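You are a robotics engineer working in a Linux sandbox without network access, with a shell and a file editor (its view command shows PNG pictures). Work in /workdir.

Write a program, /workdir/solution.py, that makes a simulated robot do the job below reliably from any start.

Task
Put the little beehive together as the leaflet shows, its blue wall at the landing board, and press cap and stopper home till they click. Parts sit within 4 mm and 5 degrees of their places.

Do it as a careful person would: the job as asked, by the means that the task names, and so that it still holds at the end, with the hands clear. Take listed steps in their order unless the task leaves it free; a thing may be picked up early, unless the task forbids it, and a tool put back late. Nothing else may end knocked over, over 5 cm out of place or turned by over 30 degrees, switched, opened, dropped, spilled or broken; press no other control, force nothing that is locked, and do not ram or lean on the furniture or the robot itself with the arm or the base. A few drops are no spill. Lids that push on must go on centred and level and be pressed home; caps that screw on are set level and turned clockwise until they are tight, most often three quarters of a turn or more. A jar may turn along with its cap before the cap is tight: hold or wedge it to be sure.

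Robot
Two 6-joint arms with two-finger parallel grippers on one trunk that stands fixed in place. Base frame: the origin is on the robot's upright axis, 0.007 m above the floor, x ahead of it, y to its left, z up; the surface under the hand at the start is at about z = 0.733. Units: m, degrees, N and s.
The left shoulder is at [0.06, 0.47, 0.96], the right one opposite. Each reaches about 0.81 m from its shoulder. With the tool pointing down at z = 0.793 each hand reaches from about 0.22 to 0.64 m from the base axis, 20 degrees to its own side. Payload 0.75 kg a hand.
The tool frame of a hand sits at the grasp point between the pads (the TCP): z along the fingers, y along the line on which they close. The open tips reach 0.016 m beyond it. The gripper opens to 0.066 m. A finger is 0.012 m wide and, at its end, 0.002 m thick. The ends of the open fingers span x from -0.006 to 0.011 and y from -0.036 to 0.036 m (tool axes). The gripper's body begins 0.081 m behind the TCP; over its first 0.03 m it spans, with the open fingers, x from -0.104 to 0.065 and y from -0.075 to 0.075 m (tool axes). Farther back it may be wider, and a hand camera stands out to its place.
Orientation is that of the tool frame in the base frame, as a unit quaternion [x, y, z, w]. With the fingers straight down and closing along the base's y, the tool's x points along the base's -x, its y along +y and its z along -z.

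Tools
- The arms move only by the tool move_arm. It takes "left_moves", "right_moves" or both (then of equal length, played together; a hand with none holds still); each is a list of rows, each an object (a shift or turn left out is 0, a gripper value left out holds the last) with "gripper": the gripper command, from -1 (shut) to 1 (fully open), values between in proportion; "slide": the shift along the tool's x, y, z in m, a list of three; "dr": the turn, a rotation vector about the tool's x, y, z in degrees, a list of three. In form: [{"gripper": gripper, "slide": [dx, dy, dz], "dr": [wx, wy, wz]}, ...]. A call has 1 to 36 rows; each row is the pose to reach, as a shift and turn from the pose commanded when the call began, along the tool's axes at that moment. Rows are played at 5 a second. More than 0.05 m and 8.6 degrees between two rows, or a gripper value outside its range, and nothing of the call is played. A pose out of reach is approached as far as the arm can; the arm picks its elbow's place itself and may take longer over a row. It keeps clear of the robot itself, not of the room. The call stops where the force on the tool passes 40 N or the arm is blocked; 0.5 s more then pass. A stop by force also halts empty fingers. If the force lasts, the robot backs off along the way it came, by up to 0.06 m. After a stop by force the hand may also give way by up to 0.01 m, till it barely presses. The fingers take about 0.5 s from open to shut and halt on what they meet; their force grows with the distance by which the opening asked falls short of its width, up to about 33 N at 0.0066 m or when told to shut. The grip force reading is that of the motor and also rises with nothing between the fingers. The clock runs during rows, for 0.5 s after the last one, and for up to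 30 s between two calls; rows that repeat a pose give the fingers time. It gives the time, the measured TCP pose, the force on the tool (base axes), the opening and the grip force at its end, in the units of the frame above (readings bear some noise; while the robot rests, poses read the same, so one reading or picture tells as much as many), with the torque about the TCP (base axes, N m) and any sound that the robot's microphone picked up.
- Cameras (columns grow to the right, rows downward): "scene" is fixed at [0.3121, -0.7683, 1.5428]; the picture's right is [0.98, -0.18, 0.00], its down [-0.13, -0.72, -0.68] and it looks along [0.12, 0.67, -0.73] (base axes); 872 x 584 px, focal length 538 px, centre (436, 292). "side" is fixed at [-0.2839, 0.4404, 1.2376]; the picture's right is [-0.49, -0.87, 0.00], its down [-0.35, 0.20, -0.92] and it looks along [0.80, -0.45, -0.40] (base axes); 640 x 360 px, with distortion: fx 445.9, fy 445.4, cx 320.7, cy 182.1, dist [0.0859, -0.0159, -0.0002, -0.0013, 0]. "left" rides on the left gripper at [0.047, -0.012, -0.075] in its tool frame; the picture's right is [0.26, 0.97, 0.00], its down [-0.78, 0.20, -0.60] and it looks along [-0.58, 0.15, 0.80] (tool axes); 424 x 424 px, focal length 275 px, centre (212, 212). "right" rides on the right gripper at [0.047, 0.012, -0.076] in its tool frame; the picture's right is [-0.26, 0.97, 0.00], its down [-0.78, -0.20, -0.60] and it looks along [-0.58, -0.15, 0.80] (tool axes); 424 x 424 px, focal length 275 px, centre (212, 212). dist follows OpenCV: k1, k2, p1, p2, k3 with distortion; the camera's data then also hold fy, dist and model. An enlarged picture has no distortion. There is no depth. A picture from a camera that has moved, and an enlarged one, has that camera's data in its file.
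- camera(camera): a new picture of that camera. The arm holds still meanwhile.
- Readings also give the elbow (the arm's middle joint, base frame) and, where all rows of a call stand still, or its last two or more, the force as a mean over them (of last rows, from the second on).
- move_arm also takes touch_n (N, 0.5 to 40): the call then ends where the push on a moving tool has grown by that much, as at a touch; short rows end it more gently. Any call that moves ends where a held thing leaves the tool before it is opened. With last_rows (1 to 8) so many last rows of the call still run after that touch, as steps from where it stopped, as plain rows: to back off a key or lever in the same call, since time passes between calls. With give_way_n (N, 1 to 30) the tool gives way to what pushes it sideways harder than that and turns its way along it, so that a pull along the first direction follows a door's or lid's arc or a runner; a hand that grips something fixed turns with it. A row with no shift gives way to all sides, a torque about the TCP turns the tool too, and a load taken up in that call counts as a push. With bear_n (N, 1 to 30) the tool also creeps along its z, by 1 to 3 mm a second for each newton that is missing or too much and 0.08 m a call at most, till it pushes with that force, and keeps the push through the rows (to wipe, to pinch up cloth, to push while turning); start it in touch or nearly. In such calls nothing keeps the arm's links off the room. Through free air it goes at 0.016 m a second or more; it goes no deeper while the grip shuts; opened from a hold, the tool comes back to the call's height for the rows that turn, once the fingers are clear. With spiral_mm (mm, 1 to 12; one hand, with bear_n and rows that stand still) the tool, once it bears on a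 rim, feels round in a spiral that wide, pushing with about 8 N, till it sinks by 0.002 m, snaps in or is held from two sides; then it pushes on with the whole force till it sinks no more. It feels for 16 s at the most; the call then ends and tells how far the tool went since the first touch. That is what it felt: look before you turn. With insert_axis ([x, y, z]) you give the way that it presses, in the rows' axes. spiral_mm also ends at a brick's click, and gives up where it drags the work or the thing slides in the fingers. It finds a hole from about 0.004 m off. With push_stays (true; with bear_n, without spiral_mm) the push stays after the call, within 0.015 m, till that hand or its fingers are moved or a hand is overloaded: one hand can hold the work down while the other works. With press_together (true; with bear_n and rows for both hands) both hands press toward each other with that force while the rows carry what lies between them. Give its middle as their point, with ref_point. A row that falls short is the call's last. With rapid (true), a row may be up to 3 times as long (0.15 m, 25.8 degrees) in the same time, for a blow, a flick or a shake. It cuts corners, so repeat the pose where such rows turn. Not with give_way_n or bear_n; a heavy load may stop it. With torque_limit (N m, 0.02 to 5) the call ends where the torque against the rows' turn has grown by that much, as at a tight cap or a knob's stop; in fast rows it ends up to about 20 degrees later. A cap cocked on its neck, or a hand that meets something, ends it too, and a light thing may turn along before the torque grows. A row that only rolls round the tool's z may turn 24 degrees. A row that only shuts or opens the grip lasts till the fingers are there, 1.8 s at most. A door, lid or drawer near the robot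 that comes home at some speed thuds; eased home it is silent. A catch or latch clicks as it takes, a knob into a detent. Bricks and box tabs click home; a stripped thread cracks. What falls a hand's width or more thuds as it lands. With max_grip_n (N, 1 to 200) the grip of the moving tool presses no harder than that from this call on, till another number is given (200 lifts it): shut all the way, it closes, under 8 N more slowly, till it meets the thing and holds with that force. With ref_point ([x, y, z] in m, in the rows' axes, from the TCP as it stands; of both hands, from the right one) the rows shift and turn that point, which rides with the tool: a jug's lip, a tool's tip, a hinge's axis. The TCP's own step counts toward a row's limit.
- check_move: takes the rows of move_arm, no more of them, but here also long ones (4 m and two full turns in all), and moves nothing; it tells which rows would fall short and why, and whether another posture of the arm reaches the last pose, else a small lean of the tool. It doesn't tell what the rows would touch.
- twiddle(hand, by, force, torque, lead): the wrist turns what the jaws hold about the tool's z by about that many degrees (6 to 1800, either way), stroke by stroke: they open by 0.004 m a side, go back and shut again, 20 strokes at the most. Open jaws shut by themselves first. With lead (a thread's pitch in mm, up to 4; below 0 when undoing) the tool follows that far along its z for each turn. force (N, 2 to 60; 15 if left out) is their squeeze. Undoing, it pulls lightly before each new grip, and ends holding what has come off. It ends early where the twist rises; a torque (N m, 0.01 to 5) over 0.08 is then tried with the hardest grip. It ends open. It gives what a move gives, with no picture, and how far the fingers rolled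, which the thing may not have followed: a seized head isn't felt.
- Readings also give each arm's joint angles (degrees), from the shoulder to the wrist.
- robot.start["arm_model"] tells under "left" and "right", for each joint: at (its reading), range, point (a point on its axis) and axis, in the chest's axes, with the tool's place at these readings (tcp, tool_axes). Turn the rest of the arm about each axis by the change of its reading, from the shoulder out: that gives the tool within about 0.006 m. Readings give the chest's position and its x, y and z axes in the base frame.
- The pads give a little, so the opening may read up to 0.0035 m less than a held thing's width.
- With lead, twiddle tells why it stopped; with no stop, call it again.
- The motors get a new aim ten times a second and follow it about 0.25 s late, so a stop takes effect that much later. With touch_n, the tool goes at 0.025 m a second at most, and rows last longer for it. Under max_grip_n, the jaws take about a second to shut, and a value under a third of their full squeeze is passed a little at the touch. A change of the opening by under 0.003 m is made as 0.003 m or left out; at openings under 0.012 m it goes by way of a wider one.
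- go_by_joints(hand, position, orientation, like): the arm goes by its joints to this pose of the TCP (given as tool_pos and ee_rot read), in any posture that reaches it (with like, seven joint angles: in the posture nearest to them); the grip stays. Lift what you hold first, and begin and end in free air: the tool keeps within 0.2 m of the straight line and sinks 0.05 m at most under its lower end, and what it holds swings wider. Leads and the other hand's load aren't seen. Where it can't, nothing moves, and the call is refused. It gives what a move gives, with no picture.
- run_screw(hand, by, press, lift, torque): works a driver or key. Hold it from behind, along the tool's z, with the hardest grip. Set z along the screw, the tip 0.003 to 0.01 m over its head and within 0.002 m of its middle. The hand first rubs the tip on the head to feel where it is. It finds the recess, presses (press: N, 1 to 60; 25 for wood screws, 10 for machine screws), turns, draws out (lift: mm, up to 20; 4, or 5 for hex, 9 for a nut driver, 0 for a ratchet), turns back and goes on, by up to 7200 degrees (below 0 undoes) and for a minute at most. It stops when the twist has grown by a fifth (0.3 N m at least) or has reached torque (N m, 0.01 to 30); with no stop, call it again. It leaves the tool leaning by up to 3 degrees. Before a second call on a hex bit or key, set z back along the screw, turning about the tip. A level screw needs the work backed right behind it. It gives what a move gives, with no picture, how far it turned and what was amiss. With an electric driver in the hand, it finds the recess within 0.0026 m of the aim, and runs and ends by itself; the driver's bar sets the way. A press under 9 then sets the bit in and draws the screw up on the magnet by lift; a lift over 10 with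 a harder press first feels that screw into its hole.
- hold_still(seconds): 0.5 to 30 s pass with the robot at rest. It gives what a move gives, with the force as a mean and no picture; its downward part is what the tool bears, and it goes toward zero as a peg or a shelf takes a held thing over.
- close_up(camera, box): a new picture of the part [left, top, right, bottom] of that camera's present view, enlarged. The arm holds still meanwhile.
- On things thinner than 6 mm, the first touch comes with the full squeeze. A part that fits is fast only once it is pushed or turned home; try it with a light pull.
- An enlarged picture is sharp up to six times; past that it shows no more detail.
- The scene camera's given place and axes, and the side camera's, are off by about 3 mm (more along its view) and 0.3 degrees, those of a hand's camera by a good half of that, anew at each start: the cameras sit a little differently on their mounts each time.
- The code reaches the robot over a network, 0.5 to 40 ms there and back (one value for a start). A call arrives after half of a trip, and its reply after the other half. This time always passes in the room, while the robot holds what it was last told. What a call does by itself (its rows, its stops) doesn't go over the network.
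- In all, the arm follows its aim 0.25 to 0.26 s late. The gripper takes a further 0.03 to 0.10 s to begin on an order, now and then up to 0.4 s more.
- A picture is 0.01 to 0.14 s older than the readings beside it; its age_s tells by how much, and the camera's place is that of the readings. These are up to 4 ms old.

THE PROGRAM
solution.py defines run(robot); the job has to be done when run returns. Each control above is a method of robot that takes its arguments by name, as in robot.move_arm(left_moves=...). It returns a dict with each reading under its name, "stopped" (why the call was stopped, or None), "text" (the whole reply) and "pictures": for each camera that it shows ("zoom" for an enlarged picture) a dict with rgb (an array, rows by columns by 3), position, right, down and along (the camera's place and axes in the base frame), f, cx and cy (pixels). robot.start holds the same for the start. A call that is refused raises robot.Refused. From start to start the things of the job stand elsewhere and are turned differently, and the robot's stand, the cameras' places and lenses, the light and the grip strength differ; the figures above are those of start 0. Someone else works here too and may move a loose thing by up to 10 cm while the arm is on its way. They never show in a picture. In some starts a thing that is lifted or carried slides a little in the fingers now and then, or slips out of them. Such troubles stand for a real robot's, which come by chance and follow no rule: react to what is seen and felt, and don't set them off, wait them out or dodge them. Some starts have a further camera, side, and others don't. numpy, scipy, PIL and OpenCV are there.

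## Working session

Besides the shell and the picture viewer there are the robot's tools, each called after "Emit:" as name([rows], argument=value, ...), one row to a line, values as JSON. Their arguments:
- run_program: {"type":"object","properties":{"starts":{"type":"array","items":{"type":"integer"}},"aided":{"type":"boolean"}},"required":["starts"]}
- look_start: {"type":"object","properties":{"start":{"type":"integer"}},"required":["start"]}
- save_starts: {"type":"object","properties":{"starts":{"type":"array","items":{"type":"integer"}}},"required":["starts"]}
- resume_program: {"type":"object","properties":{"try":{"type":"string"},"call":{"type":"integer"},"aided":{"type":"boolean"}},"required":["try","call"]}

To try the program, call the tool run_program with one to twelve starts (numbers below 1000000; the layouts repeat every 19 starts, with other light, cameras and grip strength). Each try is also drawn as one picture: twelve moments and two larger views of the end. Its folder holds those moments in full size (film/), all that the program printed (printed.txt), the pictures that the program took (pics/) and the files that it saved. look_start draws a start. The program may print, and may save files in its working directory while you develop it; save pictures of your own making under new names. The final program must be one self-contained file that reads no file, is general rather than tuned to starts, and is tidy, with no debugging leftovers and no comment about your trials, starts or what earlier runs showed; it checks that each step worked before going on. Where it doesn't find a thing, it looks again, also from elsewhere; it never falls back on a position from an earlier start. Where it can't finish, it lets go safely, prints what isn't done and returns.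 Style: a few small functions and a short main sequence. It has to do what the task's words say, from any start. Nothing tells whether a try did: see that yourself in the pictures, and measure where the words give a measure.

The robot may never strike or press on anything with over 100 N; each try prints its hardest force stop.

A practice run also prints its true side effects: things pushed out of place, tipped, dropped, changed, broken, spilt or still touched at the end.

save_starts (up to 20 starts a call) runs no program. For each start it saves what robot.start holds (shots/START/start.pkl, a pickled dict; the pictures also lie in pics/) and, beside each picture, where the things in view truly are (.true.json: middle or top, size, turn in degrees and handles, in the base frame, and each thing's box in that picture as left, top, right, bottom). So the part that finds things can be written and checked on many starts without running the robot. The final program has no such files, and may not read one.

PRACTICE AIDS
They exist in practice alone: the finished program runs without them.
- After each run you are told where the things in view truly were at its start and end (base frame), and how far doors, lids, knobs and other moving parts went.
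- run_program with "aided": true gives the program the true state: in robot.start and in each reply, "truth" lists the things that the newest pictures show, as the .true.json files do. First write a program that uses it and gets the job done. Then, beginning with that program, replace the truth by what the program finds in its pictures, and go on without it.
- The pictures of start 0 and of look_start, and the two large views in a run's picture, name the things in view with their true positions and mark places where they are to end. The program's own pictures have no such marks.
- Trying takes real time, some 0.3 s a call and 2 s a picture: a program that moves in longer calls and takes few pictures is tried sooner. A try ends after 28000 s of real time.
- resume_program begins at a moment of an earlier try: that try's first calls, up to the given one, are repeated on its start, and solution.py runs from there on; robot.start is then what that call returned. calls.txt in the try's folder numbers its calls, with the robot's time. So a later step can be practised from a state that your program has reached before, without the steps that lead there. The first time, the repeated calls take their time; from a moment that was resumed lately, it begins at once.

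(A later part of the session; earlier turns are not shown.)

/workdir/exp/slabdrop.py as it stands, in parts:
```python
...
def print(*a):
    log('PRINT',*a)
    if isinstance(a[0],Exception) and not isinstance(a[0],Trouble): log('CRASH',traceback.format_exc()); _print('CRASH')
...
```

View /workdir/v/a.jpg

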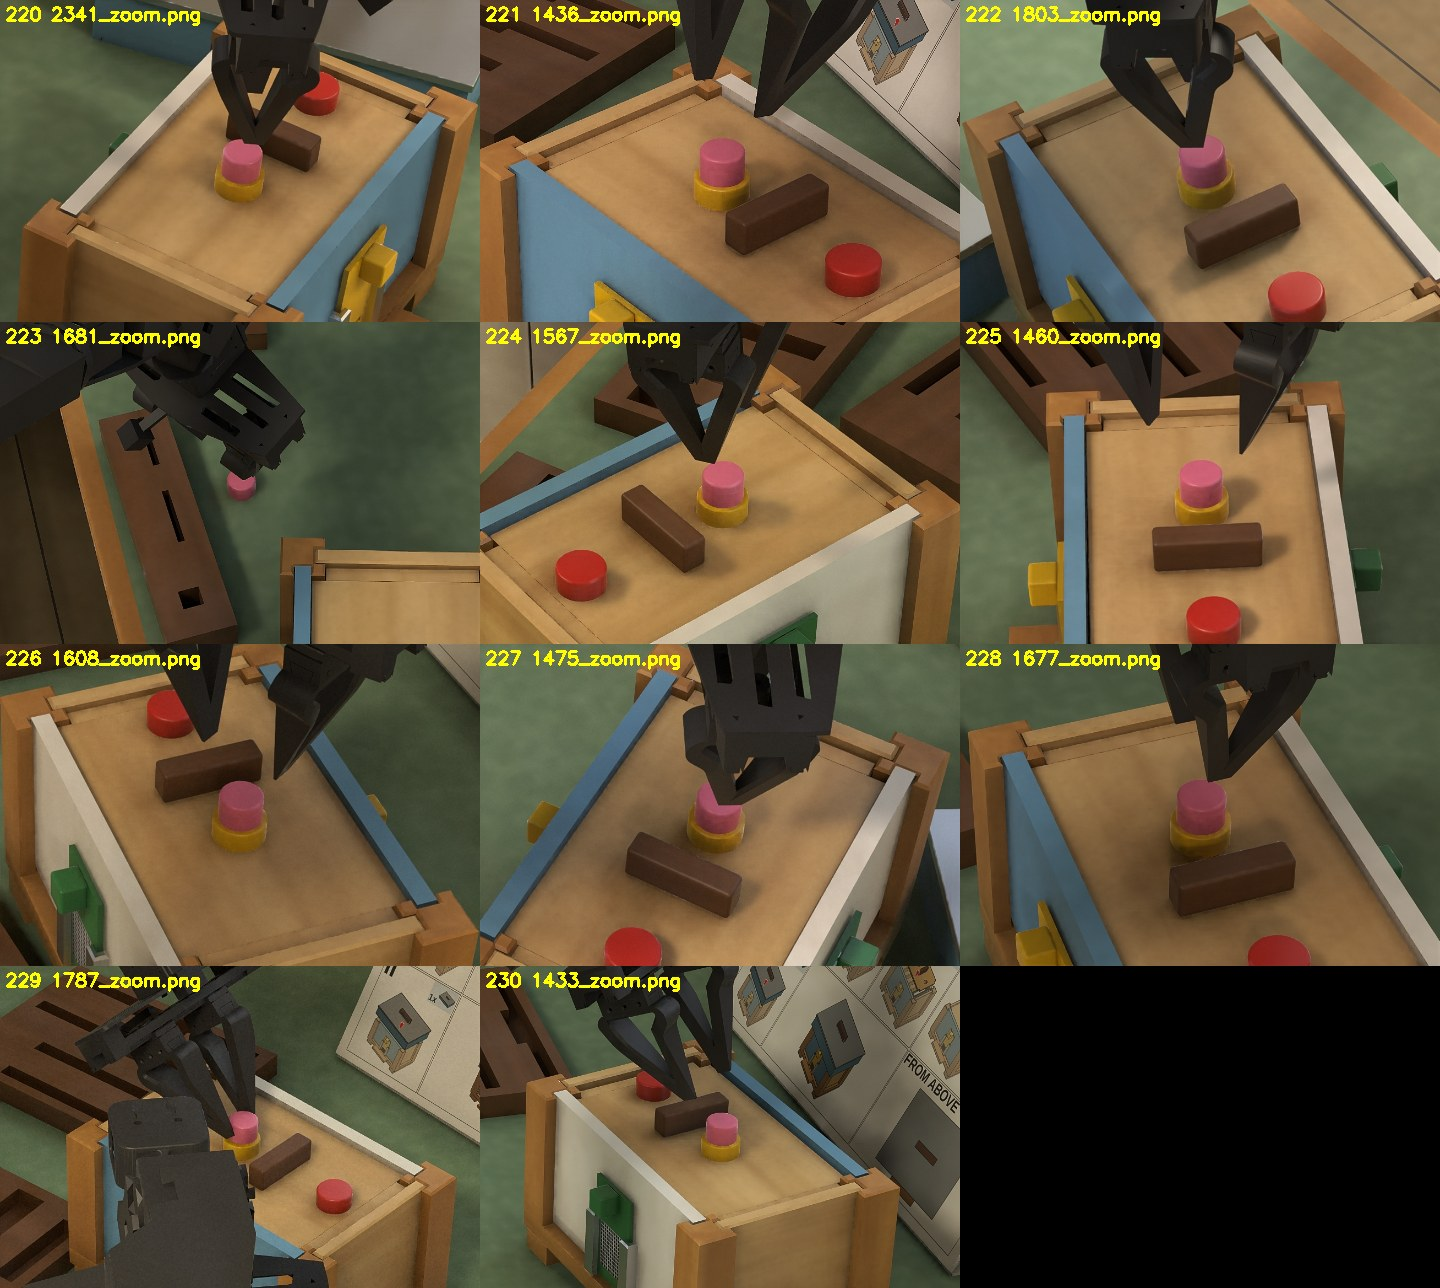

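```bash
cd /workdir && cmp solution.py old/final_088.py && echo same && python3 -c "import ast;ast.parse(open('solution.py').read());print('parses')" && wc -l solution.py && ls runs/088_start223 && ls runs/088_start223/pics/*.png | tail -40 && ls runs/088_start223/film && tail -30 runs/088_start223/printed.txt
```

```text
same
parses
2943 solution.py
calls.txt
film
film.png
pics
printed.txt
solution.py
runs/088_start223/pics/929_right.png
runs/088_start223/pics/933_zoom.png
runs/088_start223/pics/934_left.png
runs/088_start223/pics/935_zoom.png
runs/088_start223/pics/936_right.png
runs/088_start223/pics/938_zoom.png
runs/088_start223/pics/939_left.png
runs/088_start223/pics/940_zoom.png
runs/088_start223/pics/949_zoom.png
runs/088_start223/pics/950_left.png
runs/088_start223/pics/951_zoom.png
runs/088_start223/pics/952_right.png
runs/088_start223/pics/954_zoom.png
runs/088_start223/pics/955_zoom.png
runs/088_start223/pics/956_right.png
runs/088_start223/pics/965_zoom.png
runs/088_start223/pics/966_left.png
runs/088_start223/pics/967_zoom.png
runs/088_start223/pics/968_right.png
runs/088_start223/pics/969_zoom.png
runs/088_start223/pics/971_zoom.png
runs/088_start223/pics/972_zoom.png
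runs/088_start223/pics/973_right.png
runs/088_start223/pics/974_zoom.png
runs/088_start223/pics/977_zoom.png
runs/088_start223/pics/978_zoom.png
runs/088_start223/pics/979_right.png
runs/088_start223/pics/980_zoom.png
runs/088_start223/pics/982_zoom.png
runs/088_start223/pics/983_zoom.png
runs/088_start223/pics/984_right.png
runs/088_start223/pics/985_zoom.png
runs/088_start223/pics/989_zoom.png
runs/088_start223/pics/990_zoom.png
runs/088_start223/pics/991_right.png
runs/088_start223/pics/992_zoom.png
runs/088_start223/pics/994_zoom.png
runs/088_start223/pics/995_zoom.png
runs/088_start223/pics/996_right.png
runs/088_start223/pics/997_zoom.png
00_0s.png
01_42s.png
02_99s.png
03_157s.png
04_259s.png
05_418s.png
06_651s.png
07_852s.png
08_1050s.png
09_1228s.png
10_1519s.png
11_1804s.png
stopped in row 8 (left hand): the held thing left the tool; the commanded pose is now the measured one
The hive is put together.
```

```bash
cd /workdir && grep -n -i "click" runs/088_start223/calls.txt | cut -c1-250 | tail; wc -l runs/088_start223/calls.txt; tail -5 runs/088_start223/calls.txt | cut -c1-250
```

```text
2108 runs/088_start223/calls.txt
2104 1803.4 s close_up
2105 1803.5 s close_up
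2106 1804.1 s close_up
2107 1804.2 s close_up
2108 1804.2 s close_up
```

```bash
cd /workdir && mkdir -p v && python3 - <<'E'
import glob,re,os
from PIL import Image, ImageDraw
fs=sorted(glob.glob('runs/088_start223/pics/*.png'),key=lambda f:int(os.path.basename(f).split('_')[0]))
fs=[f for f in fs if 1690<=int(os.path.basename(f).split('_')[0])<=1900]
print(len(fs))
step=max(1,len(fs)//40)
sel=fs[::step][:48]
W=8;S=220
sheet=Image.new('RGB',(W*S,((len(sel)+W-1)//W)*S))
d=ImageDraw.Draw(sheet)
for i,f in enumerate(sel):
    im=Image.open(f).convert('RGB');im.thumbnail((S,S))
    sheet.paste(im,((i%W)*S,(i//W)*S));d.text(((i%W)*S+3,(i//W)*S+3),os.path.basename(f),fill=(255,0,0))
sheet.save('v/s223_sheet.jpg',quality=88)
E
```

```text
143
```

View /workdir/runs/088_start223/film.png

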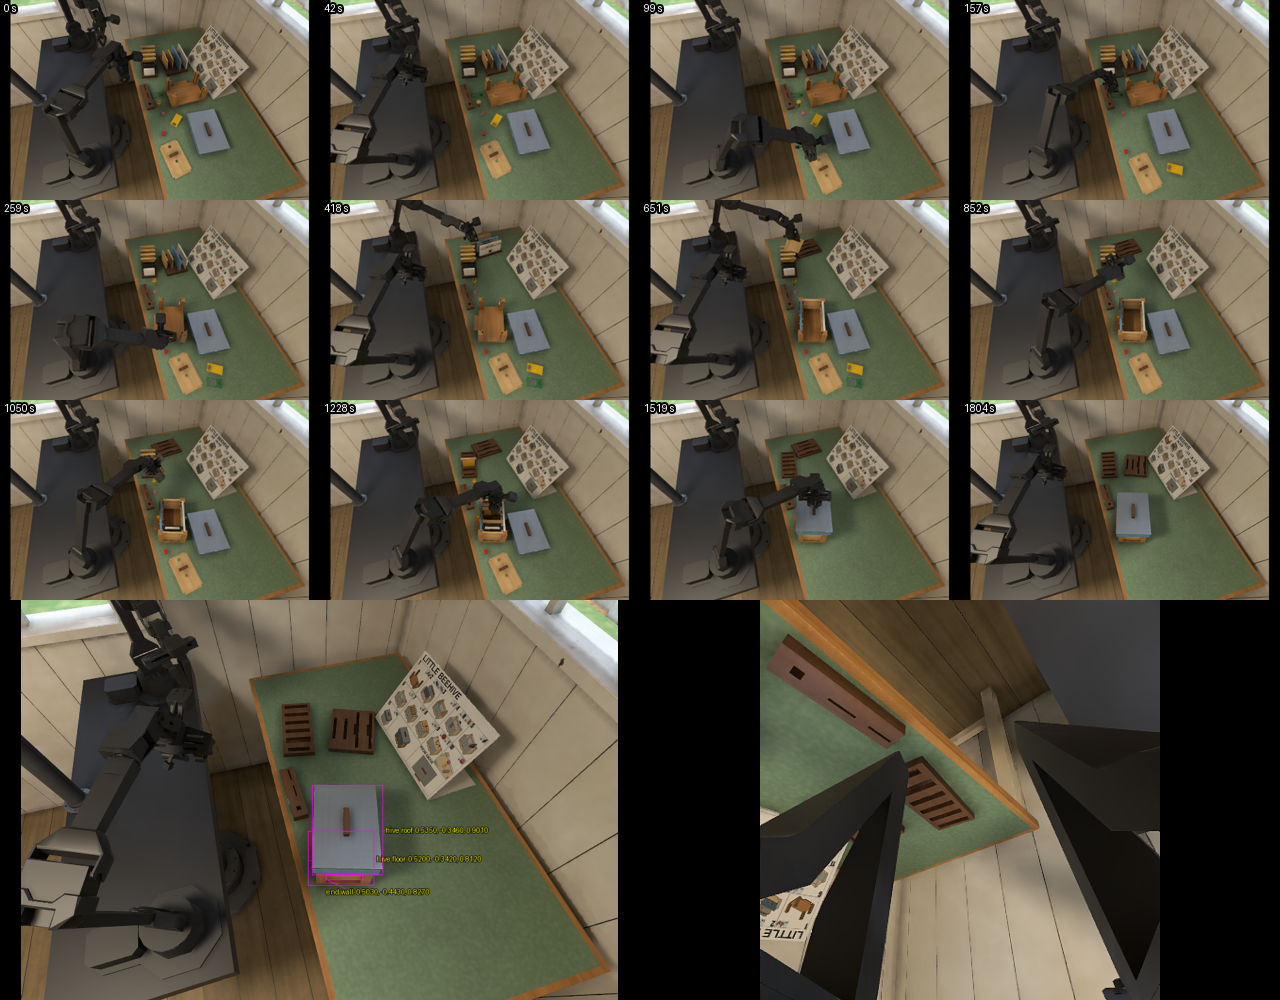

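View /workdir/v/s223_sheet.jpg

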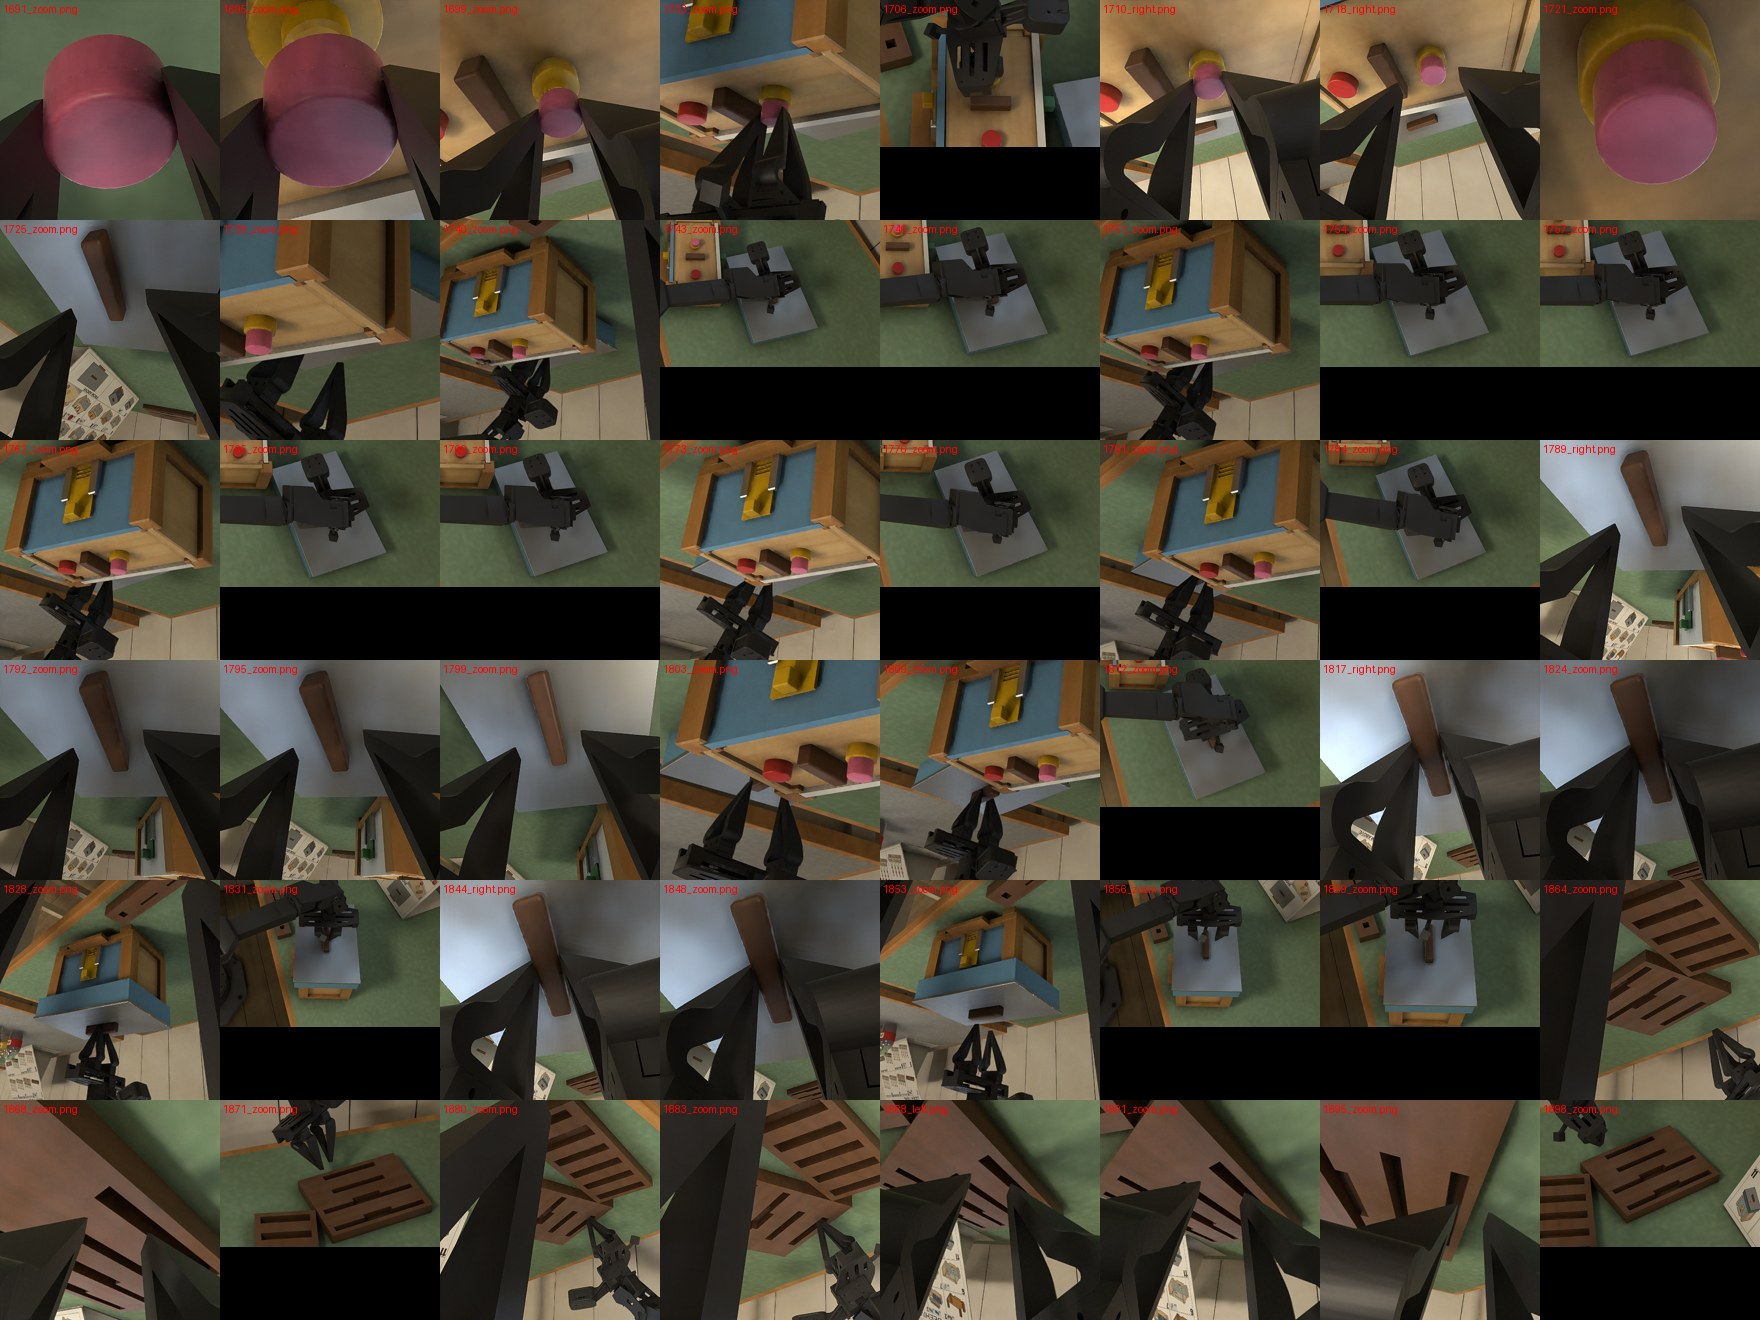

